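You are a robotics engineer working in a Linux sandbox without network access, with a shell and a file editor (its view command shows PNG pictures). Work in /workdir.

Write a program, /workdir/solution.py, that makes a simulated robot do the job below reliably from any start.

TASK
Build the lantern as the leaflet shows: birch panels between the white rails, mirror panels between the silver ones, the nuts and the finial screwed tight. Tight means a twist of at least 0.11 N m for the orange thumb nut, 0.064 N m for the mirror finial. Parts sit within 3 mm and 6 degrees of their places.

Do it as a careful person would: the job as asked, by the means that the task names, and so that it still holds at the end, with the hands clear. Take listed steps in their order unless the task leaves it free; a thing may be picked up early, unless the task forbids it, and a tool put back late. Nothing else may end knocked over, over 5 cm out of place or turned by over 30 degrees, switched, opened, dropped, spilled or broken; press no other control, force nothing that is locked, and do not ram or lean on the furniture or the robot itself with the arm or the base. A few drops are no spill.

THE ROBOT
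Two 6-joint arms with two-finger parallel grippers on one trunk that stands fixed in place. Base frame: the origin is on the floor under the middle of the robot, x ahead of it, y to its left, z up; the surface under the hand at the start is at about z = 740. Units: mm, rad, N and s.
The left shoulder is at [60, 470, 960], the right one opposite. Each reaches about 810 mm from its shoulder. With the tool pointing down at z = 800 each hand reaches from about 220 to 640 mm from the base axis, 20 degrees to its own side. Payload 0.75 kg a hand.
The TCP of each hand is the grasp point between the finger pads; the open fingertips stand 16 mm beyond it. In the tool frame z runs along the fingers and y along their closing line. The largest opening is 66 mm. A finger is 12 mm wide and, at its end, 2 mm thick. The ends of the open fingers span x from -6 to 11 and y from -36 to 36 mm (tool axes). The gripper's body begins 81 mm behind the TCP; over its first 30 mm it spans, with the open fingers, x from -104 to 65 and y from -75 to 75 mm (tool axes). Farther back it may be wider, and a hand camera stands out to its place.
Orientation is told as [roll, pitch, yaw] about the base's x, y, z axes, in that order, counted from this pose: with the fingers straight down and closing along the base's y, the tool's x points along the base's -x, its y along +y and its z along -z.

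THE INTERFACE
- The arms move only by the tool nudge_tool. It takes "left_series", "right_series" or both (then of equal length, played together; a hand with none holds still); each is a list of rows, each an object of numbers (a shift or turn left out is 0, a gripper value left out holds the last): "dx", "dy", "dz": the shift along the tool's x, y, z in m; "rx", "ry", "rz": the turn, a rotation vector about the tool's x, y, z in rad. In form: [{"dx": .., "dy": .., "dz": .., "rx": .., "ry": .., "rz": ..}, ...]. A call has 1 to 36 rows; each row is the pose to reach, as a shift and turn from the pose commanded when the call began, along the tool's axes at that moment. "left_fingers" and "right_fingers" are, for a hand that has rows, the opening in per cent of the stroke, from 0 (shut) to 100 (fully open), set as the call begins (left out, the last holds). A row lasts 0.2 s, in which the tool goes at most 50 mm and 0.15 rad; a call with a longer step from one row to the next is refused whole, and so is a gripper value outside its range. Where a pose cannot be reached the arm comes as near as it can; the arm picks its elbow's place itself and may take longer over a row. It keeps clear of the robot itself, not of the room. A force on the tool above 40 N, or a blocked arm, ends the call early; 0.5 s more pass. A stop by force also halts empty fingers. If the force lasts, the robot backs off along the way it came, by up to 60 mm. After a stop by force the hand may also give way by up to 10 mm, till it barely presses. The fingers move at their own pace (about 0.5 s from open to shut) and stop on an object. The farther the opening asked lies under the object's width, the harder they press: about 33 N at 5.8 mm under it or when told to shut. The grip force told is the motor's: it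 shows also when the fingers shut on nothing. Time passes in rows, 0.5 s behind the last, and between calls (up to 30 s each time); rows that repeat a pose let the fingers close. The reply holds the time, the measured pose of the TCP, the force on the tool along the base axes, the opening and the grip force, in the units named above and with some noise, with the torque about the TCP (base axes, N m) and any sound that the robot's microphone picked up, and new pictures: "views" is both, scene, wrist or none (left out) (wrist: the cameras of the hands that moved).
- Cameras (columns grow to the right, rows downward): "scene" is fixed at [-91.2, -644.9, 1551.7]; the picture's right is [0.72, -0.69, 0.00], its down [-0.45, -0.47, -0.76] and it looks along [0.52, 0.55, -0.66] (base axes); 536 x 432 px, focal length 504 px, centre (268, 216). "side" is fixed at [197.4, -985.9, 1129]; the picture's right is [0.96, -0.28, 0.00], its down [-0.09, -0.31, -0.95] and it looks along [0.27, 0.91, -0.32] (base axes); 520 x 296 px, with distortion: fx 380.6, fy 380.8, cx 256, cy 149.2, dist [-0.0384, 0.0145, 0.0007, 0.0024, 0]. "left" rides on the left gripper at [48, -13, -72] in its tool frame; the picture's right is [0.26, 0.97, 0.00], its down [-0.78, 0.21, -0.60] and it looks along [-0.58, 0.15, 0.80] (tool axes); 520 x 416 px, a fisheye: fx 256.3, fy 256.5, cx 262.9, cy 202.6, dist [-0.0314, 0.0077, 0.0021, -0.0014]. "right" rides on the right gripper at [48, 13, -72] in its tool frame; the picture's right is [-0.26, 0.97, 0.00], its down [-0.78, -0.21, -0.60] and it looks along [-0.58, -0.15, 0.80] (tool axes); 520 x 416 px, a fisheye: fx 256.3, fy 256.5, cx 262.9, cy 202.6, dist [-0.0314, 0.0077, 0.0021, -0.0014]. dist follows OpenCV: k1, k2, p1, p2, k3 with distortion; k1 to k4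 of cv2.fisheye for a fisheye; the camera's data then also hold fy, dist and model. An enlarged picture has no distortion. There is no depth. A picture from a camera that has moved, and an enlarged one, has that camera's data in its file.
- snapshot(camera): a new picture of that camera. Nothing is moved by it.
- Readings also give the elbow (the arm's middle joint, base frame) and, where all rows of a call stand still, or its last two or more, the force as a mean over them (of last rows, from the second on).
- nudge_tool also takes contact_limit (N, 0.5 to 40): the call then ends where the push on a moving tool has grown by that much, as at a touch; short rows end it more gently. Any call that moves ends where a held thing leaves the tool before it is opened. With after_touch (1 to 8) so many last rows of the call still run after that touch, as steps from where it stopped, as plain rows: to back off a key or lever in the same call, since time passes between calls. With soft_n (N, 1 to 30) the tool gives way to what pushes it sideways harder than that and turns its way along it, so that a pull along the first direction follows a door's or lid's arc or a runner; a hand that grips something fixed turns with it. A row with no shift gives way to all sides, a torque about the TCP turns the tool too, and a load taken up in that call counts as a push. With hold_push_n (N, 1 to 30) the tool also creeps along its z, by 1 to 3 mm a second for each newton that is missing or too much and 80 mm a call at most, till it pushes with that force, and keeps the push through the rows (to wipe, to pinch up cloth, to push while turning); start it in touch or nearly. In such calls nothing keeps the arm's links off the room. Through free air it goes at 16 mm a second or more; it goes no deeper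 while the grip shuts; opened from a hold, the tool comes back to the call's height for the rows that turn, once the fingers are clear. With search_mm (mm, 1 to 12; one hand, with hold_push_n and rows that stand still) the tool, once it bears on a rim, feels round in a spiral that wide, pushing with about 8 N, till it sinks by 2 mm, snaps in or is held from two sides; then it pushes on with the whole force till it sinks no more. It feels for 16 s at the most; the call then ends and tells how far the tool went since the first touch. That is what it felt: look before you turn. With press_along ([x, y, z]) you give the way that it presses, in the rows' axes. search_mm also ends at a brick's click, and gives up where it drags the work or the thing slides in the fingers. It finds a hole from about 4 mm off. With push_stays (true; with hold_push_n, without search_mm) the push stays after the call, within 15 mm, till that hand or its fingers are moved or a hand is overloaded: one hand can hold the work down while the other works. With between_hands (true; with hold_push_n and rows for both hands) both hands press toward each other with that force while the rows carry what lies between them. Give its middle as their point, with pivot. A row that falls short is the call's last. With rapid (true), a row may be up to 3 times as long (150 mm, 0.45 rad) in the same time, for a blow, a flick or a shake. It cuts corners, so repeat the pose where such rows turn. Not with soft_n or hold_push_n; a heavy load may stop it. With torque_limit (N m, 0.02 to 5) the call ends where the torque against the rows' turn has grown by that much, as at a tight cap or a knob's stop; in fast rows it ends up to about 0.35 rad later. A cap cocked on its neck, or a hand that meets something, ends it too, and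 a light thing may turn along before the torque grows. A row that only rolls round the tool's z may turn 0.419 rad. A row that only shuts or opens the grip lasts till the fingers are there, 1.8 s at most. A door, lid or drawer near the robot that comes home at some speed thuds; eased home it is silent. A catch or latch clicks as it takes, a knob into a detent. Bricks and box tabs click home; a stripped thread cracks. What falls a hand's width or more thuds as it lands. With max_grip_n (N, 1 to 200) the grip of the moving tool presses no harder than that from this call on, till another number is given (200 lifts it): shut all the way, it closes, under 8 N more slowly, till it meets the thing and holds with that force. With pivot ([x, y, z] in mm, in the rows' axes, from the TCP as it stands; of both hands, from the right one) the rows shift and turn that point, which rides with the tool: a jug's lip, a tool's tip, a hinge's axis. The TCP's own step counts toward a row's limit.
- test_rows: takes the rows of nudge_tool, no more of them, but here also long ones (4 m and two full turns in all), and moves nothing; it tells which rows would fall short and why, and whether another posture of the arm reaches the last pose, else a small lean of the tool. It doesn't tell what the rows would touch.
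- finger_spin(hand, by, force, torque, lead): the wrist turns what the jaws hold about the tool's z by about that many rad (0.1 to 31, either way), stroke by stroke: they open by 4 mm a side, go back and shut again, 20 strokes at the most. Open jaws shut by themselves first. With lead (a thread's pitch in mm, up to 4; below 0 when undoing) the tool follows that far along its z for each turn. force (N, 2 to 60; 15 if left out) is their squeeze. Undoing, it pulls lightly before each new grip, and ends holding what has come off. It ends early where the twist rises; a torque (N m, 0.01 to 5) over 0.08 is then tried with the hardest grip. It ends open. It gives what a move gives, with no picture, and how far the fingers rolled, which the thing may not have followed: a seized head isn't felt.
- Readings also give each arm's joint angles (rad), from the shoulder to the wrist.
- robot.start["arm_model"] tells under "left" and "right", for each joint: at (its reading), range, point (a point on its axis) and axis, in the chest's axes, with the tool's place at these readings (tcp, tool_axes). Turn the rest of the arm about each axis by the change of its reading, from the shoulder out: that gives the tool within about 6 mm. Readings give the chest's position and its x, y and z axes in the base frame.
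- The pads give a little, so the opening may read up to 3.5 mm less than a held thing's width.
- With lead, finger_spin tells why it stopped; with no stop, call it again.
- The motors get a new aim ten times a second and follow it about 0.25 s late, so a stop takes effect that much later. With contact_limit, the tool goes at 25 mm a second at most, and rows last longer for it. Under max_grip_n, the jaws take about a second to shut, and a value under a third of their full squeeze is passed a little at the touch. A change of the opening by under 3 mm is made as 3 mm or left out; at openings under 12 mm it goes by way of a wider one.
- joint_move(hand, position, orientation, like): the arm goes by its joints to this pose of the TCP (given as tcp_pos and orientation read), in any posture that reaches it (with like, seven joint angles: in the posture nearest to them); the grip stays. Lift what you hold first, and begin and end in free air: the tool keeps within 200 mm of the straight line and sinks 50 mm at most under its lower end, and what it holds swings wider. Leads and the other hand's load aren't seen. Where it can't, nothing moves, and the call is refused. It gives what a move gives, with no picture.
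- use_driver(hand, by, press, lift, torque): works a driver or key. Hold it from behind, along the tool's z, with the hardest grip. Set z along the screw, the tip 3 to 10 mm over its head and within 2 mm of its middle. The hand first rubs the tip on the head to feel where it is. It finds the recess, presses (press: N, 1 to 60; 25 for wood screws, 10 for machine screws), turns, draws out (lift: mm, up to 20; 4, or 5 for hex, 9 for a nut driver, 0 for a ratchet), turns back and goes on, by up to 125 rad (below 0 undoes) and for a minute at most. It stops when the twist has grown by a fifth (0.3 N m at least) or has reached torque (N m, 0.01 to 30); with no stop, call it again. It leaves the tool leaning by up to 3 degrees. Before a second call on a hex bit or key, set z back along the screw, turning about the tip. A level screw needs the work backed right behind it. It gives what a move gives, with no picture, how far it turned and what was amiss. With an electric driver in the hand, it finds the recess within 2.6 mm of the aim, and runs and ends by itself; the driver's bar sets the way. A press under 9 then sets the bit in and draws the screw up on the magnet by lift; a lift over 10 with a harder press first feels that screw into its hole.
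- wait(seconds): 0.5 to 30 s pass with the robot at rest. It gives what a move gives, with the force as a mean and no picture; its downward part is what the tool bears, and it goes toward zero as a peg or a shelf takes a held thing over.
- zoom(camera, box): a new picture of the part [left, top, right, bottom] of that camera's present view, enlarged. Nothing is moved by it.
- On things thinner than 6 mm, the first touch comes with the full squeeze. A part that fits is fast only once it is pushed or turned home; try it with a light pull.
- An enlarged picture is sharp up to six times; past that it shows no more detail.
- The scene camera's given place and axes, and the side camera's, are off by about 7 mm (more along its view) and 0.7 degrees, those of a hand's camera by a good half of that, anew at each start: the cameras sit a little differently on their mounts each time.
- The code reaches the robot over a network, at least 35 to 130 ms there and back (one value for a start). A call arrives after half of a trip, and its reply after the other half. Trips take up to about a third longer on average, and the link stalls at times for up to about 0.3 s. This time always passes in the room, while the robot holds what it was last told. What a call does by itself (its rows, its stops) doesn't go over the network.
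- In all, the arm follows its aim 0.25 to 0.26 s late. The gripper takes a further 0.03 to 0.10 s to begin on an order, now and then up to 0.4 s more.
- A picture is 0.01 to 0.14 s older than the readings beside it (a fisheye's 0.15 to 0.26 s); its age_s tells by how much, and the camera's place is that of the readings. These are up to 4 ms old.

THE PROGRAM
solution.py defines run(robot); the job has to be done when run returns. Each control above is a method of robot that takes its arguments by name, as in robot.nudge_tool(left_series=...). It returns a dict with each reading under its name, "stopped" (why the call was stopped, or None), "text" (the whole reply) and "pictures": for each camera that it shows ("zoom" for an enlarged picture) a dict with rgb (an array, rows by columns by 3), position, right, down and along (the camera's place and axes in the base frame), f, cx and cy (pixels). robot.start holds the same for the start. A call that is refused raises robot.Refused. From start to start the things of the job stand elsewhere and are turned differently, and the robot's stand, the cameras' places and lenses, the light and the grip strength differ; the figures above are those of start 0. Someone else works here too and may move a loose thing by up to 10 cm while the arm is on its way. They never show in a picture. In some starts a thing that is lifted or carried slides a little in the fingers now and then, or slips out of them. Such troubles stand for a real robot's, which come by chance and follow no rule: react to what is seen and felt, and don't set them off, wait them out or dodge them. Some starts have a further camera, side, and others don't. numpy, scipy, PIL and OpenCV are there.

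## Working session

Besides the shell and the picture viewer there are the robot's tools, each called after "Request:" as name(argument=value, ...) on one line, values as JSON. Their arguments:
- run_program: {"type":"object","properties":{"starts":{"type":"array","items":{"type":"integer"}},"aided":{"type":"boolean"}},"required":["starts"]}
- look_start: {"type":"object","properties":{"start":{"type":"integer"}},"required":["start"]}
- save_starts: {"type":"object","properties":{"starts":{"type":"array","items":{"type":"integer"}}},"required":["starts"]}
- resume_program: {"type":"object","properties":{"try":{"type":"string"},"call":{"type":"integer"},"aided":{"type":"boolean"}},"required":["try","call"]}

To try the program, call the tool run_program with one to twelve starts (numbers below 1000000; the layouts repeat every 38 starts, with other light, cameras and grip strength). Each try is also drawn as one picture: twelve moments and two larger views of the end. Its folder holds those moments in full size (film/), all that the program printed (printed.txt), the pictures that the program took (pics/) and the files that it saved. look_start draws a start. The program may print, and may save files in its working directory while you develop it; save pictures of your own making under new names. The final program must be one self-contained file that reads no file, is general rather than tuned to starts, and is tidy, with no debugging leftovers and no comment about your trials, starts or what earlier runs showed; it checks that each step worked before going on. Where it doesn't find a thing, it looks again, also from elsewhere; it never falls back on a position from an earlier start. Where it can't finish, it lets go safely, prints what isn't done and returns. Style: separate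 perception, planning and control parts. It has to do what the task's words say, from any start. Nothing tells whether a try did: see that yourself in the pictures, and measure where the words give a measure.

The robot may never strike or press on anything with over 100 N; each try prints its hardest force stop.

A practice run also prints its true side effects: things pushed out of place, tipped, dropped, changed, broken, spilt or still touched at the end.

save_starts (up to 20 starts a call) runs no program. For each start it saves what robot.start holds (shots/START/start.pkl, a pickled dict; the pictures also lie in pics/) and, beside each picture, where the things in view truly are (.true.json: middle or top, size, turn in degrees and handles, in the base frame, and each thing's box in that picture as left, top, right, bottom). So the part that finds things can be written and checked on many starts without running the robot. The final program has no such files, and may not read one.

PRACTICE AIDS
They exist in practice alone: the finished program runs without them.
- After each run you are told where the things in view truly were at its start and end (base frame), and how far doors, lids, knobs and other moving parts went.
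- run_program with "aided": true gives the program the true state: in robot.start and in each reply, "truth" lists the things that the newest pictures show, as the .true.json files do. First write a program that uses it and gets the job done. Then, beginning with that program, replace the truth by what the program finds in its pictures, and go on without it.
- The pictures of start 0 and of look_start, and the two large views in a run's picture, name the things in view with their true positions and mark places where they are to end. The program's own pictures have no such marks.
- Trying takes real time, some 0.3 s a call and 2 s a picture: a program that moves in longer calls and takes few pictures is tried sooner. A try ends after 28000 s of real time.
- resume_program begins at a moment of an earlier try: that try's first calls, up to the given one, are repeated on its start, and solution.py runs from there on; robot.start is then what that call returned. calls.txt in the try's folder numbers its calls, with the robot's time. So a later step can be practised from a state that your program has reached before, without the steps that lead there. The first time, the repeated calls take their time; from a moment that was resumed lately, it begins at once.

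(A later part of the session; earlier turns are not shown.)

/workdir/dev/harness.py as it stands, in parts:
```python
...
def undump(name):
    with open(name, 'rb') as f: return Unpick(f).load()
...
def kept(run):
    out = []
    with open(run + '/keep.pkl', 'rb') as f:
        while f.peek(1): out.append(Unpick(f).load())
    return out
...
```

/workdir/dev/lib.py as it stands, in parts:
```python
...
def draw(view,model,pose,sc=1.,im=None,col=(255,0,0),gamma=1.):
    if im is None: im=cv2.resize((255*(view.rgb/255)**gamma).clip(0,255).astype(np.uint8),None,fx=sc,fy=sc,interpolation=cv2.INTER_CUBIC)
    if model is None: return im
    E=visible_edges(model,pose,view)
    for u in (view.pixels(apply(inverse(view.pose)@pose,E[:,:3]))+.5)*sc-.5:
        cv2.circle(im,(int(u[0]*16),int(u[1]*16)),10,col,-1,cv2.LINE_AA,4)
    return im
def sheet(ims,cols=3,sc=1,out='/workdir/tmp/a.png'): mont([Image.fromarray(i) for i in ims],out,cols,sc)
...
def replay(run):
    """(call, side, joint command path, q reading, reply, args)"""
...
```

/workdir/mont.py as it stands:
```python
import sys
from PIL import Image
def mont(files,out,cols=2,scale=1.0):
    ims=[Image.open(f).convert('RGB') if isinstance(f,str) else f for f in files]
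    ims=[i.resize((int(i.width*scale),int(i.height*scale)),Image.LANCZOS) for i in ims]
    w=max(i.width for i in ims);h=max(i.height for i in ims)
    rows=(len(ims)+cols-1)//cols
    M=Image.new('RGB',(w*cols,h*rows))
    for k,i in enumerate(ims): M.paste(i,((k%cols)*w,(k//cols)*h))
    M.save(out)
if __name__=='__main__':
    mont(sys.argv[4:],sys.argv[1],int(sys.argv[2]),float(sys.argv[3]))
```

```bash
cd /workdir && cat tmp/v4.py; cat tmp/q1.py; cat dev/lib.py; python3 - <<'E'
import os
os.environ['OMP_NUM_THREADS']='1'
exec(open('dev/lib.py').read())
K=kept('runs/023_start20')
print([(k['call'],k['tag']) for k in K if 100<k['call']<530])
E
```

```text
exec(open('/workdir/dev/lib.py').read())
ims=[]
for spec in sys.argv[1:]:
  run,tags,lo,hi=spec.split(':'); 
  for e in kept('/workdir/runs/'+run):
    if e['tag'] in tags.split(',') and int(lo)<=e['call']<=int(hi):
        for v in e['views']:
            sc=300/v.rgb.shape[1]
            im=draw(v,e['kind'],e['guess'],sc,col=(0,255,255),gamma=.7); im=draw(v,e['kind'],e['pose'],sc,im=im)
            cv2.putText(im,'%s %d %s %s'%(run[9:],e['call'],e['tag'],v.side),(3,12),0,.45,(255,255,0)); ims.append(im)
sheet(ims[:15],5)
import sys,pickle,numpy as np
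np.set_printoptions(precision=3,suppress=True,linewidth=200)
run,lo,hi,side=sys.argv[1],int(sys.argv[2]),int(sys.argv[3]),sys.argv[4]
f=open(run+'/calls.pkl','rb')
while f.peek(1):
    i,n,a,r=pickle.load(f)
    if lo<=i<=hi and side+'_force' in r and n not in('zoom','snapshot'):
        print(i,n[:5],[k[0] for k in a if k.endswith('series')],len(a.get(side+'_series',[])),'%.1f'%r['t'],np.array(r[side+'_tcp_pos']),np.delete(r[side+'_joint angles'],2),np.array(r[side+'_force']),r[side+'_gripper_width'])
import glob,pickle,time,sys,os
SRC=''.join(open(f).read() for f in sorted(glob.glob('/workdir/src/[a-z]_*.py')))
for a in sys.argv[1:]:
    if a.startswith('SCALE='): SRC=SRC.replace('SCALE = 1.008',a)
open('/workdir/tmp/all.py','w').write(SRC)
exec(compile(SRC,'/workdir/tmp/all.py','exec'))
np.set_printoptions(precision=2,suppress=True,linewidth=170)
from PIL import Image
sys.path.insert(0,'/workdir')
from mont import mont
def oldload(path):
    L=pickle.load(open(path+'/log.pkl','rb'))
    for e in L:
        for p in (e['reply'].get('pictures') or {}).values(): p['rgb']=cv2.imdecode(p['rgb'],1)
    return L
def draw(view,model,pose,sc=1.,im=None,col=(255,0,0),gamma=1.):
    if im is None: im=cv2.resize((255*(view.rgb/255)**gamma).clip(0,255).astype(np.uint8),None,fx=sc,fy=sc,interpolation=cv2.INTER_CUBIC)
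    if model is None: return im
    E=visible_edges(model,pose,view)
    for u in (view.pixels(apply(inverse(view.pose)@pose,E[:,:3]))+.5)*sc-.5:
        cv2.circle(im,(int(u[0]*16),int(u[1]*16)),10,col,-1,cv2.LINE_AA,4)
    return im
def sheet(ims,cols=3,sc=1,out='/workdir/tmp/a.png'): mont([Image.fromarray(i) for i in ims],out,cols,sc)
exec(open('/workdir/dev/harness.py').read())
def note(*a): print(' '.join('%.2f' % x if isinstance(x, (float, np.floating)) else str(x) for x in a))
np.set_printoptions(precision=2,suppress=True,linewidth=170)
def calls(run):
    out=[]
    with open(run+'/calls.pkl','rb') as f:
        while f.peek(1): out.append(pickle.load(f))
    return out
def replay(run):
    """(call, side, joint command path, q reading, reply, args)"""
    aim={}; out=[]; L=Link.__new__(Link)
    for n,name,a,r in calls(run):
        if name=='joint_move':
            ro,p,y=a['orientation']; s=a['hand']; aim[s]=shift(*a['position'])@turn_z(y)@turn_y(p)@turn_x(ro)@TOOL_DOWN
            L.reply=r; out.append((n,s,np.array([backward(s,aim[s])]),L.joints(s),r,a))
        if name=='nudge_tool':
            for s in SIDES:
                if s+'_series' in a and s in aim:
                    P=[aim[s]@from_twist(np.array([w[k] for k in ('dx','dy','dz','rx','ry','rz')])*[1e3,1e3,1e3,1,1,1]) for w in a[s+'_series']]
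                    aim[s]=P[-1]; L.reply=r; Q=[backward(s,p) for p in P]
                    if all(q is not None for q in Q): out.append((n,s,np.array(Q),L.joints(s),r,a))
    return out
def scatter(x,y,xl,yl,title='',col=None,size=(380,260),grid=5,lines=False):
    im=np.full((size[1],size[0],3),255,np.uint8); f=lambda a,b:(int((a-xl[0])/(xl[1]-xl[0])*size[0]),int((yl[1]-b)/(yl[1]-yl[0])*size[1]))
    gx,gy=grid if isinstance(grid,tuple) else (grid,grid)
    for g in np.arange(np.ceil(xl[0]/gx)*gx,xl[1],gx): cv2.line(im,f(g,yl[0]),f(g,yl[1]),(0,0,0) if abs(g)<1e-9 else (220,220,220))
    for g in np.arange(np.ceil(yl[0]/gy)*gy,yl[1],gy): cv2.line(im,f(xl[0],g),f(xl[1],g),(0,0,0) if abs(g)<1e-9 else (220,220,220))
    for k,(a,b) in enumerate(zip(x,y)):
        cv2.circle(im,f(a,b),2,(255,0,0) if col is None else col[k],-1)
        if lines and k: cv2.line(im,f(x[k-1],y[k-1]),f(a,b),(150,150,150))
    cv2.putText(im,title,(3,12),0,.4,(0,0,0)); cv2.rectangle(im,(0,0),(size[0]-1,size[1]-1),(0,0,0)); return im

def _balls(self,d):
    self.__dict__.update(d)
    if 'balls' not in d:
        B=[]
        for P in self.planes:
            p=self.points[(self.points@P[:,:3].T+P[:,3]).max(1)<.7]
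            if not len(p): B.append([0,0,0,1e4]); continue
            m=(p.min(0)+p.max(0))/2; B.append([*m,np.linalg.norm(p-m,axis=1).max()+4])
        self.balls=np.array(B)
Solids.__setstate__=_balls
World.failed_stances=[]
[(104, 'anchor'), (105, 'anchor'), (105, 'held'), (118, 'anchor'), (119, 'anchor'), (119, 'placed'), (121, 'seen'), (130, 'anchor'), (131, 'anchor'), (131, 'held'), (145, 'anchor'), (146, 'anchor'), (146, 'placed'), (148, 'seen'), (157, 'anchor'), (158, 'anchor'), (158, 'held'), (171, 'anchor'), (172, 'anchor'), (172, 'placed'), (174, 'seen'), (185, 'anchor'), (186, 'anchor'), (186, 'held'), (200, 'anchor'), (201, 'anchor'), (201, 'placed'), (203, 'seen'), (212, 'anchor'), (213, 'anchor'), (213, 'held'), (226, 'anchor'), (227, 'anchor'), (227, 'placed'), (229, 'seen'), (238, 'anchor'), (239, 'anchor'), (239, 'held'), (249, 'anchor'), (250, 'anchor'), (250, 'held'), (260, 'anchor'), (261, 'anchor'), (261, 'placed'), (263, 'seen'), (273, 'anchor'), (274, 'anchor'), (274, 'held'), (288, 'anchor'), (289, 'anchor'), (289, 'placed'), (291, 'seen'), (302, 'anchor'), (303, 'anchor'), (303, 'held'), (313, 'anchor'), (314, 'anchor'), (314, 'placed'), (316, 'seen'), (328, 'anchor'), (329, 'anchor'), (329, 'held'), (341, 'anchor'), (342, 'anchor'), (342, 'placed'), (344, 'seen'), (354, 'anchor'), (355, 'anchor'), (355, 'held'), (371, 'anchor'), (372, 'anchor'), (372, 'placed'), (374, 'seen'), (384, 'anchor'), (385, 'anchor'), (385, 'held'), (399, 'anchor'), (400, 'anchor'), (400, 'placed'), (403, 'anchor'), (404, 'anchor'), (404, 'placed'), (416, 'anchor'), (417, 'anchor'), (417, 'held'), (426, 'anchor'), (427, 'anchor'), (427, 'held'), (435, 'anchor'), (436, 'anchor'), (436, 'held'), (450, 'anchor'), (451, 'anchor'), (451, 'placed'), (453, 'seen'), (464, 'anchor'),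 (465, 'anchor'), (465, 'held'), (476, 'anchor'), (477, 'anchor'), (477, 'placed'), (479, 'seen'), (490, 'anchor'), (491, 'anchor'), (491, 'held'), (501, 'anchor'), (502, 'anchor'), (502, 'placed'), (504, 'seen'), (518, 'anchor'), (520, 'anchor'), (522, 'anchor'), (524, 'anchor'), (524, 'stock'), (526, 'seen')]
```

```bash
cd /workdir && OMP_NUM_THREADS=1 python3 - <<'E'
exec(open('dev/lib.py').read())
K=kept('runs/023_start20')
ims=[]
for e in K:
    if e['tag']=='anchor' and 340<e['call']<503:
        v=e['view'] if 'view' in e else e['views'][0]
        im=draw(v,None,None,250/v.rgb.shape[1],gamma=.7)
        cv2.putText(im,'%d %s'%(e['call'],v.side),(3,12),0,.45,(255,255,0)); ims.append(im)
print(len(ims))
sheet(ims[:30],6)
E
```

```text
28
```

View /workdir/tmp/a.png

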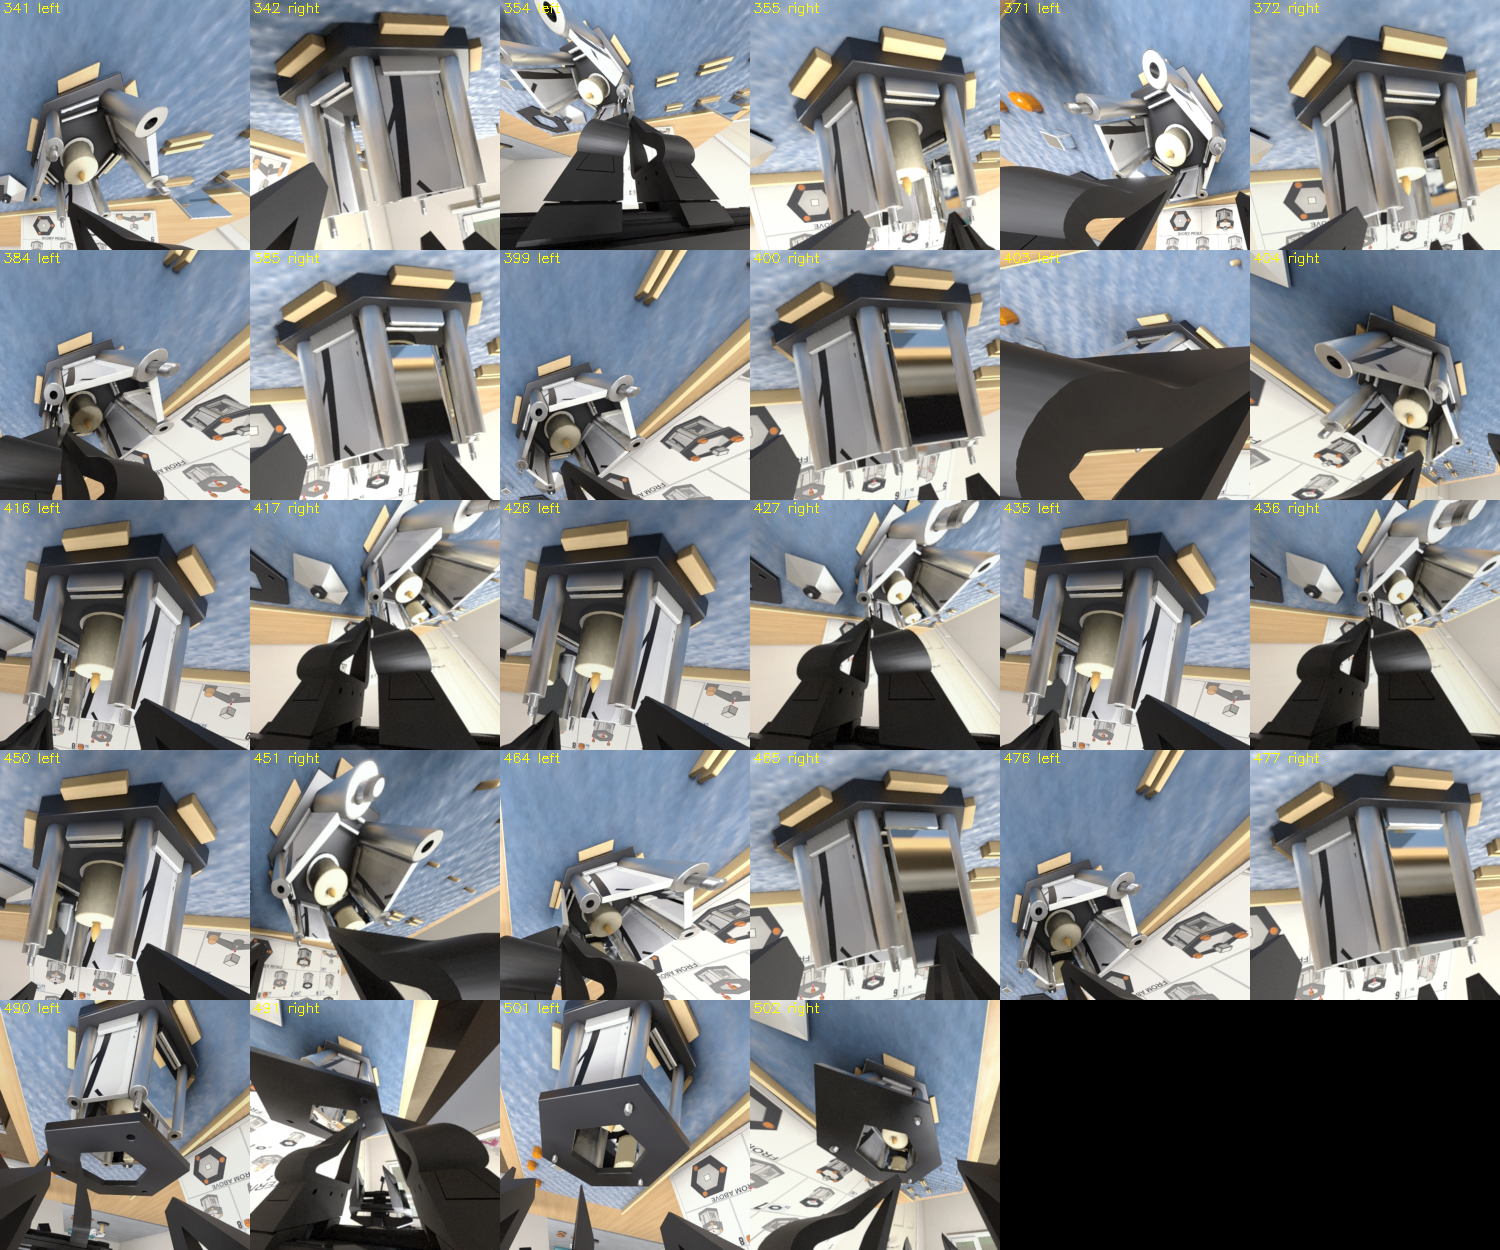

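```bash
cd /workdir && OMP_NUM_THREADS=1 python3 - <<'E'
exec(open('dev/lib.py').read())
K=kept('runs/023_start20')
ims=[]
for e in K:
    if e['tag']=='anchor' and 503<e['call']<960:
        v=e['view'] if 'view' in e else e['views'][0]
        im=draw(v,None,None,250/v.rgb.shape[1],gamma=.6)
        cv2.putText(im,'%d %s'%(e['call'],v.side),(3,12),0,.45,(255,255,0)); ims.append(im)
print(len(ims))
sheet(ims[:30],6)
E
awk '$1>=502 && $1<=960' runs/023_start20/log.txt | grep -v " aim \| travel \|anchor\|watch\| back " | cut -c1-150 | sed 's/  */ /g' | awk '!/stroke/ || (++n%3==0)' | head -130
```

```text
24
 502 668.5 placed frame 0.70 483 [ 1.36 0.68 -0.12 -0.51 0.18 0.01] [0.1 0.11 0.17]
 502 668.5 CHECKPOINT nut cpu 57.12 wall 2538.97
 502 668.5 PLAN nut right 3.30 30.00 True [ -0. -65.13 119.1 ] 100.00 40.00 8.40
 504 674.3 seen nut 0.87 0.76 68 [-0.07 0.49 -0.27 0.01 -0.09 -1.22]
 511 681.7 gripped 0.00 [ 0.51 -0.63 1.24 -0.18 -0.64 -0.04] 25.60
 512 682.7 TROUBLE the fingers missed the nut
 524 699.8 cand nut 1.73 0.49 0.85 0.73 204 [-294. -114. 10.] 0.00 True
 524 699.8 cand nut 1.27 0.40 0.63 0.52 106 [-243. -7. 12.] 31.71 True
 524 699.8 found nut 0.49 [-294.33 -113.59 0. ] 1.00 1 43.13
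 524 699.8 found nut 0.43 [-294.28 -113.76 0. ] 1.00 0 -0.19
 524 699.8 missing {}
 524 699.8 CHECKPOINT nut cpu 67.36 wall 2628.36
 524 699.8 PLAN nut right 3.30 30.00 True [ -0. -65.13 119.1 ] 100.00 40.00 8.40
 526 715.1 seen nut 0.88 0.78 68 [-1.19 0.97 -0.36 0.01 -0.08 4.9 ]
 531 721.1 gripped 20.00 [ 0.65 -0.1 -0.23 0.15 -0.34 -0.14] 32.60
 537 731.1 held nut 0.80 70 [ 2.34 0.69 -1.2 ] [ 0.5 -1.33 -0. ] [0.34 0.2 0.14]
 539 734.2 PECK nut (0, 0) [-0.13 0.48 -1.33] [0.18 0.82 0.27]
 541 737.8 PULL 0.29
 542 738.5 PULL 0.48
 543 739.3 PULL 0.65
 549 758.5 stroke 100 1770 19.50 0.08 [-0.38 -0.52 0.23]
 555 779.3 stroke 100 1470 20.20 0.09 [-0.07 -0.75 0.71]
 561 799.1 stroke 100 1170 20.00 0.08 [-0.26 -0.84 1.47]
 567 820.2 stroke 100 870 19.50 0.08 [-0.07 -0.39 0.58]
 573 839.7 stroke 100 570 20.00 0.08 [-0.09 -0.6 1.06]
 579 859.0 stroke 100 270 20.20 0.14 [ 0.18 -0.94 0. ]
 585 877.1 stroke 70 0 19.50 0.08 [ 0.19 -0.34 0.91]
 592 893.2 TEXT nudge_tool stopped in row 5 (right hand): the torque grew by the amount asked; the commanded pose is now the measured one stopped in 
 592 893.2 stroke 30 -90 20.20 0.15 [0.25 0.64 0.45]
 599 899.1 placed nut 0.82 127 [ 1.07 0.08 0.72 -0.02 -0.97 0.01] [0.22 0.15 0.15]
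 599 899.1 CHECKPOINT nut cpu 71.72 wall 4438.46
 599 899.1 PLAN nut left 3.90 35.00 True [ 56.4 32.56 119.1 ] 100.00 30.00 8.55
 603 908.1 seen nut 0.84 0.81 68 [ 3.63 0.63 0.99 0.04 -0.06 -0.03]
 611 916.5 gripped 19.50 [-0.55 -0.42 1.79 -0.27 1.33 -0.53] 32.80
 617 925.8 held nut 0.76 62 [ 0.03 -0.4 2.21] [ 0.07 -0.28 0. ] [0.23 0.2 0.1 ]
 624 932.9 PECK nut (0, 0) [ 0.81 0.07 -0.99] [-0.41 1.05 0.88]
 626 936.5 PULL 0.44
 627 937.2 PULL 1.07
 628 938.0 PULL 1.02
 633 952.6 stroke 100 1860 20.20 0.12 [-0.14 0.8 1.41]
 639 972.1 stroke 100 1560 19.50 0.07 [-0.21 0.9 0.83]
 645 991.7 stroke 100 1260 19.20 0.12 [-0.03 0.81 1.68]
 651 1011.2 stroke 100 960 20.00 0.01 [-1.07 1.38 1.87]
 657 1030.7 stroke 100 660 20.20 0.07 [-0.99 1.23 1.45]
 663 1050.2 stroke 100 360 19.80 0.03 [-0.88 1.32 1.28]
 669 1069.7 stroke 100 60 19.50 -0.01 [-0.64 1.23 1.74]
 675 1086.5 stroke 30 -60 20.00 -0.01 [-0.93 -0.43 1.33]
 684 1107.3 stroke 30 -150 20.00 -0.05 [-0.43 -0.57 1.62]
 693 1128.9 stroke 30 -240 20.20 -0.04 [ 0.34 -0.98 1.31]
 702 1151.7 stroke 30 -330 20.20 -0.01 [-0.26 -0.63 1.19]
 711 1173.5 stroke 30 -420 20.20 -0.08 [ 0.06 -0.63 1.64]
 720 1196.2 stroke 30 -510 20.20 -0.10 [ 0.05 -0.79 1.91]
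 723 1203.6 TROUBLE the nut doesn't get tight
 729 1207.9 placed nut 0.68 132 [ 0.28 0.76 0.6 -0.48 2.11 0. ] [0.18 0.12 0.11]
 734 1220.8 stroke 30 -60 20.20 -0.07 [-0.04 -0.76 1.68]
 743 1243.0 stroke 30 -150 20.20 -0.21 [ 0.06 -0.45 1.39]
 752 1264.5 stroke 30 -240 20.20 -0.12 [-0.37 -0.8 1.86]
 761 1285.7 stroke 30 -330 20.20 -0.10 [-0.36 -0.86 2.32]
 770 1308.1 stroke 30 -420 20.20 -0.11 [ 0.11 -0.81 1.85]
 779 1329.1 stroke 30 -510 20.20 -0.11 [ 0.88 -0.31 1.93]
 782 1336.3 TROUBLE the nut doesn't get tight
 788 1340.5 placed nut 0.63 132 [-0.05 0.69 0.26 -0.05 1.93 0. ] [0.17 0.11 0.12]
 793 1353.0 stroke 30 -60 20.00 -0.16 [3.02 0.71 2.31]
 802 1375.0 stroke 30 -150 20.00 -0.12 [2.3 0.08 2.97]
 811 1397.4 stroke 30 -240 20.00 -0.18 [2.9 0.35 2.55]
 820 1419.2 stroke 30 -330 20.00 -0.15 [2.95 0.01 2.63]
 829 1441.1 stroke 30 -420 20.00 -0.15 [ 2.66 -0.65 3.36]
 838 1464.1 stroke 30 -510 20.00 -0.17 [3.33 0.16 2.19]
 841 1471.3 TROUBLE the nut doesn't get tight
 847 1475.6 placed nut 0.71 132 [ 0.03 0.88 0.01 -0.21 0.9 -0. ] [0.16 0.12 0.11]
 855 1483.0 placed nut 0.71 137 [ 0.05 0.64 0.05 -0.46 0.96 0. ] [0.15 0.12 0.12]
 855 1483.0 CHECKPOINT nut cpu 81.31 wall 9130.13
 855 1483.0 PLAN nut right 1.92 10.00 True [-56.4 32.56 119.1 ] 200.00 100.00 7.30
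 857 1487.9 seen nut 0.97 0.94 68 [ 0.08 1.86 -0.51 0.03 -0.1 7.89]
 862 1494.0 gripped 19.20 [-0.02 -0.39 -0.39 -0.91 -0.64 0.37] 32.40
 869 1507.8 held nut 0.82 62 [-0.81 0.03 -0.46] [-0.61 3.45 -0. ] [0.21 0.17 0.19]
 874 1513.3 PECK nut (0, 0) [-0.44 0.66 -0.58] [-0.01 0.96 0.5 ]
 876 1516.9 PULL 0.00
 877 1517.6 PULL 0.32
 878 1518.4 PULL 0.62
 883 1530.0 stroke 200 1830 20.20 -0.03 [0.28 1.08 1.23]
 895 1560.7 stroke 200 1230 19.80 0.02 [0.48 2.15 1.22]
 907 1591.1 stroke 200 630 19.50 -0.03 [0.45 1.63 1.43]
 919 1621.5 stroke 200 30 20.20 -0.02 [0.57 1.4 2.09]
 926 1638.2 stroke 30 -60 19.50 -0.36 [-0.02 -0.79 2.14]
 932 1649.3 TEXT nudge_tool stopped in row 5 (right hand): the torque grew by the amount asked; the commanded pose is now the measured one stopped in 
 939 1654.7 placed nut 0.77 126 [ 0.03 -0.39 0.16 -0.11 -0.9 0. ] [0.21 0.19 0.23]
 939 1654.7 CHECKPOINT roof cpu 85.00 wall 10086.35
 939 1654.7 PLAN roof right 1.12 30.00 True [ 0.97 0.43 113.6 ] 0.00 0.00 36.40
 942 1659.1 seen roof 0.88 0.84 129 [-1.52 2.55 -1.4 0.02 0.06 -0.09]
 947 1665.5 gripped 22.50 [-0.84 -0.88 -1.31 -0.05 0.05 -0.11] 32.40
 952 1672.8 held roof 0.87 184 [ 0.2 0.07 -0.04] [ 0.02 -0.04 0.16] [0.11 0.08 0.11]
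 956 1678.1 PECK roof (0, 0) [-1. -0.68 -5.54] [-0.34 1.14 0.51]
 957 1679.0 lower 110.60 [ 0.35 -0.3 -0.52] [ 0.05 -0.18 -0.08] [8.4, 9.9, 0.7]
```

View /workdir/tmp/a.png

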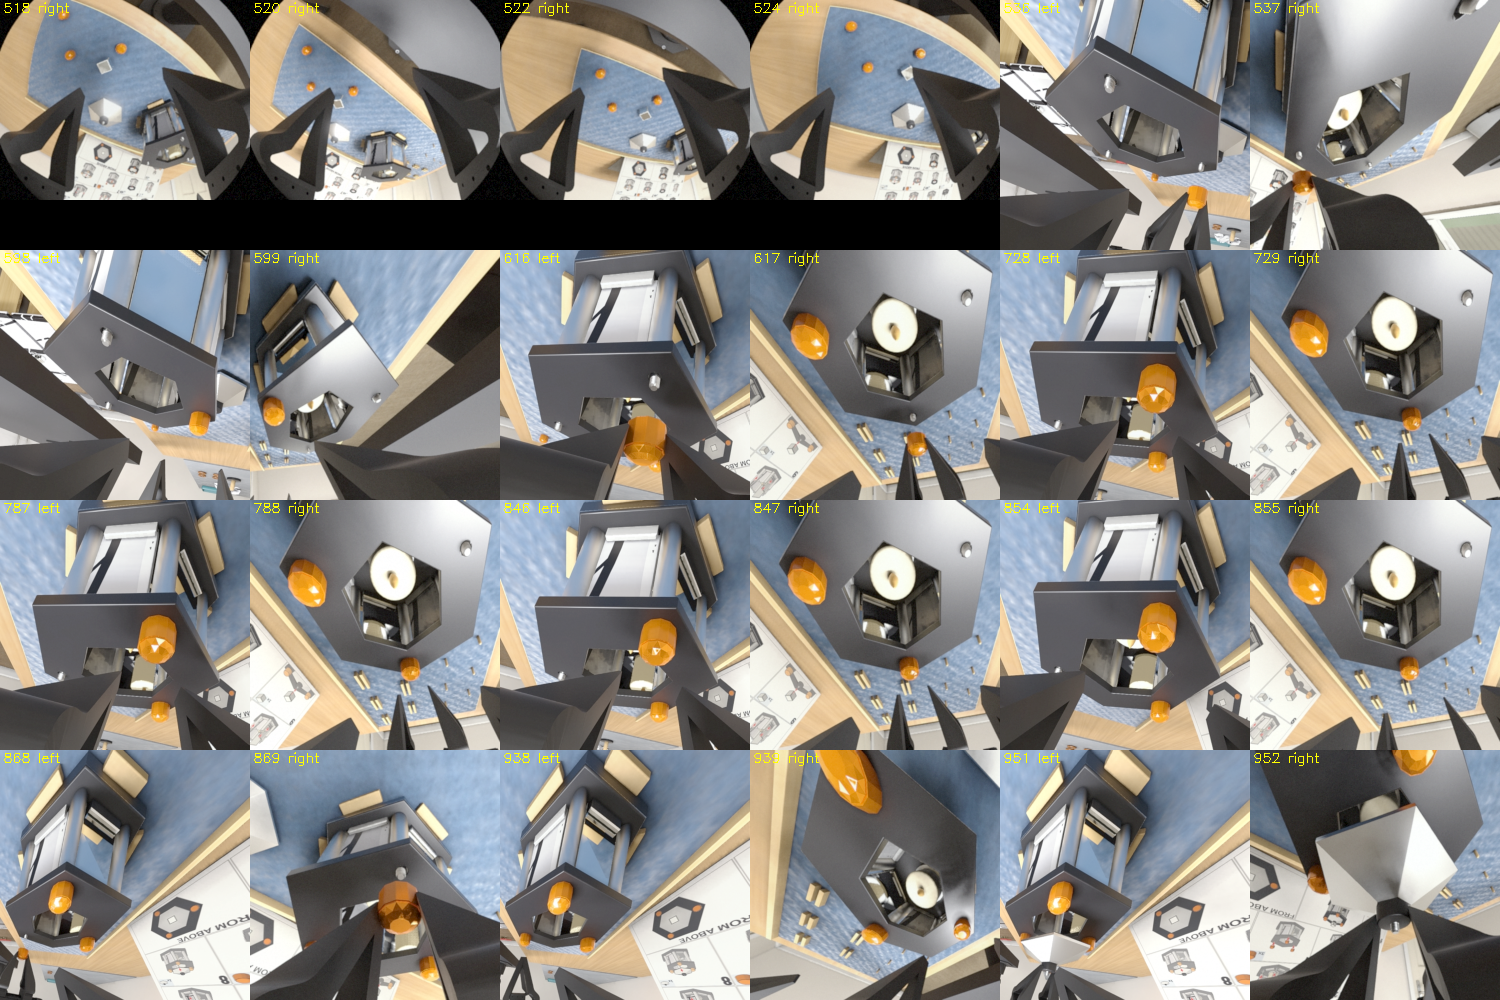

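```bash
cd /workdir && awk '$1>=950' runs/023_start20/log.txt | grep -v " aim \|watch" | cut -c1-150 | sed 's/  */ /g'; ls runs/023_start20 | grep -v "^cp"; grep -n -i "heard" runs/023_start20/log.txt; tail -5 runs/023_start20/calls.txt
```

```text
 951 1672.8 anchor left 0.70 601 [-0.28 -0.09 0.03 -0.06 0.01 0.04]
 952 1672.8 anchor right 0.67 111 [-0.28 -0.25 0.32 -0.02 -0.02 -0.01]
 952 1672.8 held roof 0.87 184 [ 0.2 0.07 -0.04] [ 0.02 -0.04 0.16] [0.11 0.08 0.11]
 956 1678.1 PECK roof (0, 0) [-1. -0.68 -5.54] [-0.34 1.14 0.51]
 957 1679.0 lower 110.60 [ 0.35 -0.3 -0.52] [ 0.05 -0.18 -0.08] [8.4, 9.9, 0.7]
 963 1684.2 anchor left 0.73 568 [ 0.09 -0.15 -0.07 -0.06 0. 0.11]
 964 1684.2 anchor right 0.71 197 [-0.04 -0.43 0.17 0.01 -0.01 -0.05]
 964 1684.2 placed roof 0.92 248 [ 0.06 -0.07 -0.27 0.03 -0.12 0.05] [0.09 0.07 0.1 ]
 964 1684.2 CHECKPOINT finial cpu 86.55 wall 10183.16
 964 1684.2 PLAN finial right 2.92 30.00 True [ 0.95 0.33 153.4 ] 90.00 30.00 9.40
 965 1688.7 travel right 10 2.46 True
 966 1688.7 seen finial 0.85 0.77 80 [ 0.01 2.17 -0.07 0.16 -0.04 -1.37]
 971 1694.6 gripped 23.50 [ 0.01 -0.62 -0.24 -0.82 -0.17 -0. ] 33.10
 973 1700.5 travel left 3 8.95 True
 974 1704.2 travel right 10 6.29 True
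 975 1707.7 travel left 3 5.89 True
 977 1708.6 anchor left 0.71 619 [ 0.48 0.06 -0.04 -0.03 -0.02 -0.09]
 978 1708.6 anchor right 0.79 326 [-0.32 -0.66 0.11 0.01 -0. -0.05]
 978 1708.6 held finial 0.73 104 [ 0.98 0.87 -0.76] [ 0.2 -0.39 0.7 ] [0.23 0.13 0.08]
 982 1713.6 PECK finial (0, 0) [-0.19 0.58 -0.7 ] [ 0.23 1.04 -0.1 ]
 984 1717.2 PULL 2.23
 985 1717.9 PULL 4.75
 986 1717.9 anchor left 0.67 471 [ 0.35 0.19 -0.16 -0.03 -0.03 -0.18]
 987 1717.9 anchor right 0.63 206 [ 0.13 -0.47 -0.15 0.03 0.01 0.01]
 987 1717.9 placed roof 0.61 249 [-0.87 -0.25 3.95 -0.37 0.19 0.08] [0.1 0.07 0.1 ]
 988 1721.0 back [-0.88 0.67 1.07]
 989 1726.0 stroke 90 1980 24.20 0.04 [ 0.02 -0.78 1.95]
 990 1729.2 back [-0.26 0.5 1.4 ]
 991 1734.2 stroke 90 1890 24.20 -0.00 [ 0.02 -0.46 2.02]
 992 1737.5 back [-1.33 0.38 0.72]
 993 1742.6 stroke 90 1800 24.20 -0.01 [ 0.09 -0.56 1.87]
 994 1746.2 back [-0.64 0.52 0.46]
 995 1751.1 stroke 90 1710 24.20 0.05 [-0.12 -0.66 1.49]
 996 1754.3 back [-0.47 1.02 1.33]
 997 1759.3 stroke 90 1620 24.20 0.04 [ 0.27 -1.01 2.16]
 998 1762.5 back [-1.53 0.33 1.08]
 999 1767.4 stroke 90 1530 24.50 0.01 [0.52 8.21 2.78]
1000 1770.7 back [-0.55 0.57 0.91]
1001 1775.6 stroke 90 1440 24.20 0.03 [0.85 6.72 2.65]
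1002 1779.1 back [-0.9 0.88 1.69]
1003 1784.0 stroke 90 1350 24.20 0.00 [0.61 7.85 1.93]
1004 1787.3 back [-1.62 0.47 1.27]
1005 1792.3 stroke 90 1260 24.20 0.01 [0.57 8.3 1.74]
1006 1795.1 back [-1.36 0.78 1.39]
1007 1799.9 stroke 90 1170 24.50 -0.05 [0.59 7.65 2.21]
1008 1802.7 back [-1.1 -0.1 1.34]
1009 1807.6 stroke 90 1080 24.50 0.01 [0.49 8.43 1.44]
1010 1810.4 back [-1.49 0.28 1.74]
1011 1815.3 stroke 90 990 24.20 0.04 [0.43 7.22 2.49]
1012 1818.6 back [-1.29 0.25 1.01]
1013 1823.5 stroke 90 900 24.00 -0.01 [0.64 8.01 2.97]
1014 1826.8 back [-1.08 0.95 0.99]
1015 1831.7 stroke 90 810 24.50 0.00 [0.86 8.01 2.77]
1016 1834.5 back [-1. -0.22 0.87]
1017 1839.3 stroke 90 720 24.50 -0.03 [0.3 8.44 1.64]
1018 1842.0 back [-1.23 0.41 1.37]
1019 1847.0 stroke 90 630 24.50 0.02 [0.21 8.15 2.07]
1020 1849.8 back [-1. -0.18 0.87]
1021 1854.7 stroke 90 540 24.20 -0.02 [0.54 8.2 2.61]
1022 1857.5 back [-1.31 0.03 0.87]
1023 1862.3 stroke 90 450 24.50 0.01 [0.62 8.73 2.59]
1024 1865.0 back [-0.8 -0.23 1.72]
1025 1870.0 stroke 90 360 24.50 -0.05 [0.99 8.64 2.18]
1026 1873.3 back [-1.44 -0.18 1.6 ]
1027 1878.2 stroke 90 270 24.50 -0.06 [0.72 8.34 2.36]
1028 1881.2 back [-0.37 0.13 0.96]
1029 1886.3 stroke 90 180 24.20 -0.03 [0.87 8.37 1.78]
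1030 1889.0 back [-0.97 -0.17 1.29]
1031 1893.8 stroke 90 90 24.00 -0.01 [-0.35 0.87 0.92]
1032 1896.6 back [-0.84 -0.89 1.56]
1033 1901.5 stroke 90 0 24.20 0.03 [0.05 0.71 2.71]
1034 1904.7 back [-0.66 0.17 1.41]
1035 1909.3 stroke 30 -30 24.20 -0.07 [ 0.58 -0.04 2.07]
1036 1912.4 stroke 60 -60 30.80 -0.22 [-1.62 0.32 2.21]
1042 1917.6 anchor left 0.60 562 [ 1.33 0.17 -0.05 -0.01 -0.02 0.98]
1043 1917.6 anchor right 0.57 287 [ 0.28 -0.67 0.14 -0.03 -0.01 0.04]
1043 1917.6 placed finial 0.40 160 [-0.37 -0.18 2.33 1.48 2.1 1.12] [0.22 0.21 0.11]
1044 1921.5 travel left 3 7.69 True
1045 1924.3 travel right 3 10.46 True
1045 1924.3 END cpu 90.49 wall 11669.95 rss 341
calls.pkl
calls.txt
film
film.png
keep.pkl
log.txt
pics
printed.txt
solution.py
1041 1917.6 s nudge_tool
1042 1917.6 s zoom
1043 1917.8 s zoom
1044 1921.5 s nudge_tool
1045 1924.3 s nudge_tool
```

```bash
cd /workdir && python3 tmp/q1.py runs/023_start20 993 1005 right; python3 tmp/q1.py runs/023_start20 1027 1037 right; for d in runs/023_* runs/021_* runs/022_*; do echo $d $(awk '/PLAN finial/{f=1} f && /stroke/' $d/log.txt | sed 's/[][]/ /g' | awk '{r=sqrt($8*$8+$9*$9); if(r>m)m=r} END{print m}') nuts: $(awk '/PLAN finial/{f=1} !f && /stroke/' $d/log.txt | sed 's/[][]/ /g' | awk '{r=sqrt($8*$8+$9*$9); if(r>m)m=r} END{print m}') $(grep "PLAN finial" $d/log.txt | tail -1 | cut -c13-); done
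```

```text
993 nudge ['r'] 14 1742.6 [433.2  40.9 935.6] [ 1.066  0.827  0.789 -0.447  1.19   1.012] [ -6.1 -11.7   0.1] 24.2
994 nudge ['r'] 10 1746.2 [438.7  35.4 932.8] [ 0.805  0.836  0.775  0.429  1.206 -1.   ] [-10.   -8.3  -1.8] 46.2
995 nudge ['r'] 14 1751.1 [433.3  40.3 935.1] [ 1.065  0.817  0.81  -0.442  1.171  1.012] [ -6.2 -10.7   0.5] 24.2
996 nudge ['r'] 10 1754.3 [438.3  35.8 933.5] [ 0.805  0.838  0.768  0.431  1.211 -1.004] [-9.9 -9.7 -2.3] 46.2
997 nudge ['r'] 14 1759.3 [433.7  40.6 935.6] [ 1.065  0.824  0.796 -0.445  1.182  1.012] [-3.  -6.3  0.9] 24.2
998 nudge ['r'] 10 1762.5 [438.5  34.7 933.1] [ 0.803  0.833  0.78   0.431  1.206 -1.004] [-9.4 -9.1 -1.7] 46.2
999 nudge ['r'] 14 1767.4 [426.1  45.4 935.9] [ 1.079  0.819  0.801 -0.44   1.18   1.009] [ -7.5 -10.9   0.4] 24.5
1000 nudge ['r'] 10 1770.7 [438.8  35.6 932.6] [ 0.805  0.841  0.763  0.429  1.215 -1.002] [-10.6 -10.1  -2.4] 46.5
1001 nudge ['r'] 14 1775.6 [427.4  45.  935.6] [ 1.075  0.824  0.792 -0.438  1.185  1.009] [ -6.9 -11.   -1.2] 24.2
1002 nudge ['r'] 10 1779.1 [438.4  35.5 933.2] [ 0.805  0.838  0.77   0.431  1.213 -1.002] [-10.5  -9.5  -2. ] 46.2
1003 nudge ['r'] 14 1784.0 [426.4  45.6 934.7] [ 1.079  0.824  0.798 -0.443  1.183  1.009] [ -6.7 -10.6   0. ] 24.2
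1004 nudge ['r'] 10 1787.3 [438.3  34.6 932.6] [ 0.805  0.834  0.777  0.428  1.208 -0.998] [-10.6  -9.6  -2.5] 46.2
1005 nudge ['r'] 14 1792.3 [426.1  45.7 934.3] [ 1.077  0.826  0.792 -0.436  1.187  1.005] [-5.3 -7.9  1.2] 24.2
1027 nudge ['r'] 14 1878.2 [426.1  45.6 932.6] [ 1.079  0.827  0.794 -0.438  1.183  1.004] [ -6.1 -10.6   0.3] 24.5
1028 nudge ['r'] 10 1881.2 [439.2  35.4 929.9] [ 0.805  0.841  0.773  0.429  1.204 -1.004] [-10.3  -9.1  -1.1] 46.5
1029 nudge ['r'] 14 1886.3 [426.2  45.9 932. ] [ 1.079  0.831  0.791 -0.438  1.185  1.009] [ -6.8 -10.6   0.6] 24.2
1030 nudge ['r'] 10 1889.0 [439.1  35.  930.1] [ 0.805  0.84   0.775  0.426  1.206 -1.004] [ -9.9 -10.   -1.4] 46.2
1031 nudge ['r'] 14 1893.8 [431.8  41.  930.9] [ 1.068  0.826  0.806 -0.445  1.175  1.014] [ -6.1 -13.   -1.3] 24.0
1032 nudge ['r'] 10 1896.6 [439.9  34.7 930. ] [ 0.803  0.838  0.778  0.429  1.203 -1.005] [-10.5 -10.2  -1.6] 46.0
1033 nudge ['r'] 14 1901.5 [432.1  41.4 932.5] [ 1.066  0.824  0.805 -0.443  1.175  1.014] [-5.8 -9.5 -0.2] 24.2
1034 nudge ['r'] 10 1904.7 [439.   35.4 929.8] [ 0.803  0.841  0.777  0.431  1.204 -1.005] [-10.3  -9.3  -1. ] 46.2
1035 nudge ['r'] 13 1909.3 [436.9  36.5 931.8] [ 0.883  0.686  1.059  0.197  0.88  -0.407] [ 9.4 10.3  0.1] 24.2
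1036 nudge ['r'] 13 1912.4 [432.5  37.4 932.5] [ 0.984  0.677  1.073 -0.195  0.874  0.365] [ -8.7 -12.9   0.9] 30.8
1037 nudge ['r'] 1 1913.2 [432.2  37.  932.6] [ 0.984  0.677  1.068 -0.195  0.881  0.365] [0.2 1.2 0.4] 30.8
runs/023_start20 8.75199 nuts: 3.33384 PLAN finial right 2.92 30.00 True [ 0.95 0.33 153.4 ] 90.00 30.00 9.40
runs/023_start207 1.3537 nuts: 3.94351 PLAN finial right 2.93 30.00 True [ 0.22 -0.4 153.4 ] 90.00 30.00 9.40
runs/023_start208 nuts:
runs/023_start21 1.21511 nuts: 4.12976 PLAN finial left 2.98 30.00 True [ 0.16 0.15 153.4 ] 90.00 30.00 9.40
runs/023_start22 1.44014 nuts: 2.07954 PLAN finial left 2.93 30.00 True [ 1.12 0.44 153.4 ] 90.00 30.00 9.40
runs/023_start23 2.06603 nuts: 3.58521 PLAN finial left 2.92 30.00 True [ 0.55 0.22 153.4 ] 90.00 30.00 9.40
runs/023_start233 2.11684 nuts: 3.22248 PLAN finial left 3.55 40.00 True [ 0.65 -0.37 153.4 ] 90.00 30.00 9.66
runs/023_start24 1.66481 nuts: 4.51934 PLAN finial right 3.51 40.00 True [ 0.69 -0.44 153.4 ] 90.00 30.00 9.66
runs/023_start25 1.81797 nuts: 7.60865 PLAN finial left 2.32 20.00 True [ 0.84 -0.72 153.4 ] 90.00 30.00 9.00
runs/023_start26 1.86625 nuts: 3.52239 PLAN finial left 1.12 20.00 True [ 0.45 0.14 153.4 ] 270.00 140.00 9.00
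runs/023_start27 2.21287 nuts: 3.16811 PLAN finial left 2.99 30.00 True [ 1.04 0.68 153.4 ] 90.00 30.00 9.40
runs/023_start392 nuts: 2.55721
runs/021_start1147 nuts: 3.89012
runs/021_start1150 nuts: 3.47589
runs/021_start117 nuts:
runs/021_start129 1.73692 nuts: 5.65212 PLAN finial left 3.00 20.00 True [ 1.82 0.63 153.4 ] 90.00 30.00 9.00
runs/021_start132 2.44616 nuts: 6.13639 PLAN finial right 3.52 40.00 True [ 0.5 1.45 153.4 ] 90.00 30.00 9.66
runs/021_start152 2.43347 nuts: 5.9333 PLAN finial right 2.47 20.00 True [ -0.23 0.05 153.4 ] 90.00 30.00 9.00
runs/021_start156 2.08806 nuts: 2.50082 PLAN finial left 1.36 20.00 True [ 0.16 0.7 153.4 ] 180.00 90.00 9.00
runs/021_start168 2.5387 nuts: 3.76948 PLAN finial right 2.91 30.00 True [ -0.37 -0.09 153.4 ] 90.00 30.00 9.40
runs/021_start169 nuts: 1.87808
runs/021_start171 1.80737 nuts: 4.85572 PLAN finial left 2.40 20.00 True [ -0.35 0.39 153.4 ] 90.00 30.00 9.00
runs/021_start392 nuts:
runs/021_start52 1.88799 nuts: 3.66399 PLAN finial right 2.45 20.00 True [ 0.56 -0.29 153.4 ] 90.00 30.00 9.00
runs/022_start117 2.22785 nuts: 4.37104 PLAN finial left 1.19 20.00 True [ -0.24 -0.02 153.4 ] 270.00 130.00 9.00
```

```bash
cd /workdir && OMP_NUM_THREADS=1 python3 - <<'E'
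exec(open('dev/lib.py').read())
K=kept('runs/023_start20')
ims=[]
for e in K:
    if e['tag']=='anchor' and e['call'] in (938,951,952,963,977,986,987,1042,1043):
        v=e['view'] if 'view' in e else e['views'][0]
        im=draw(v,None,None,480/v.rgb.shape[1],gamma=.6)
        cv2.putText(im,'%d %s'%(e['call'],v.side),(3,12),0,.45,(255,255,0)); ims.append(im)
print(len(ims))
sheet(ims[:30],3)
E
ls runs/023_start20/pics | tail -12
```

```text
9
907_zoom.json
907_zoom.png
914_zoom.json
914_zoom.png
915_zoom.json
915_zoom.png
917_zoom.json
917_zoom.png
928_zoom.json
928_zoom.png
929_zoom.json
929_zoom.png
```

View /workdir/tmp/a.png

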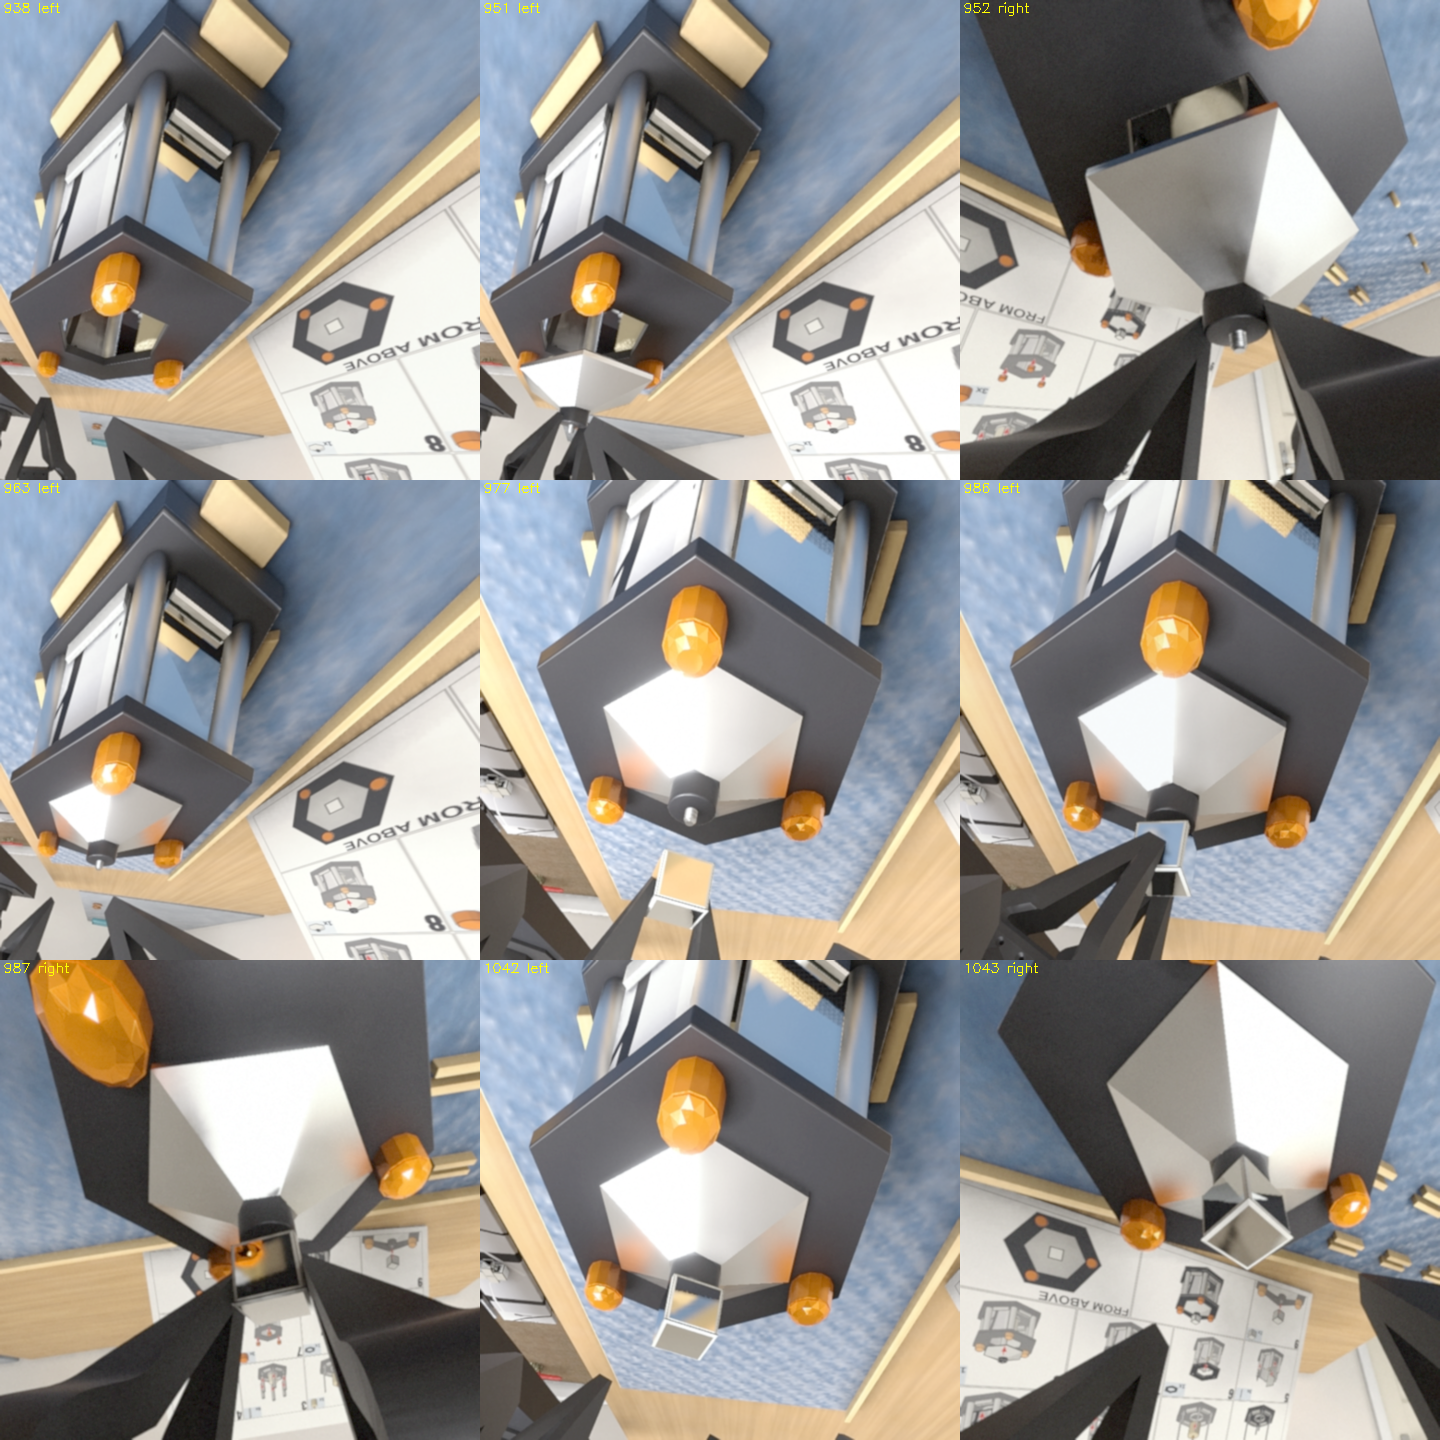

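```bash
cd /workdir && OMP_NUM_THREADS=1 python3 - <<'E'
exec(open('dev/lib.py').read())
np.set_printoptions(precision=3,suppress=True,linewidth=170)
b=undump('runs/023_start20/cp0964.pkl') if 0 else None
R=replay('runs/023_start20')
for n,s,Q,q,r,a in R:
    if n in (995,997,999,1001,1029,1031) and s=='right':
        print(n,len(Q),Q[-1],(q-Q[-1])*1e3, r['text'].split('\n')[-3:], {k:v for k,v in a.items() if 'series' not in k})
        if n in (997,999): print(Q)
E
```

```text
Traceback (most recent call last):
  File "<stdin>", line 7, in <module>
KeyError: 'text'
```

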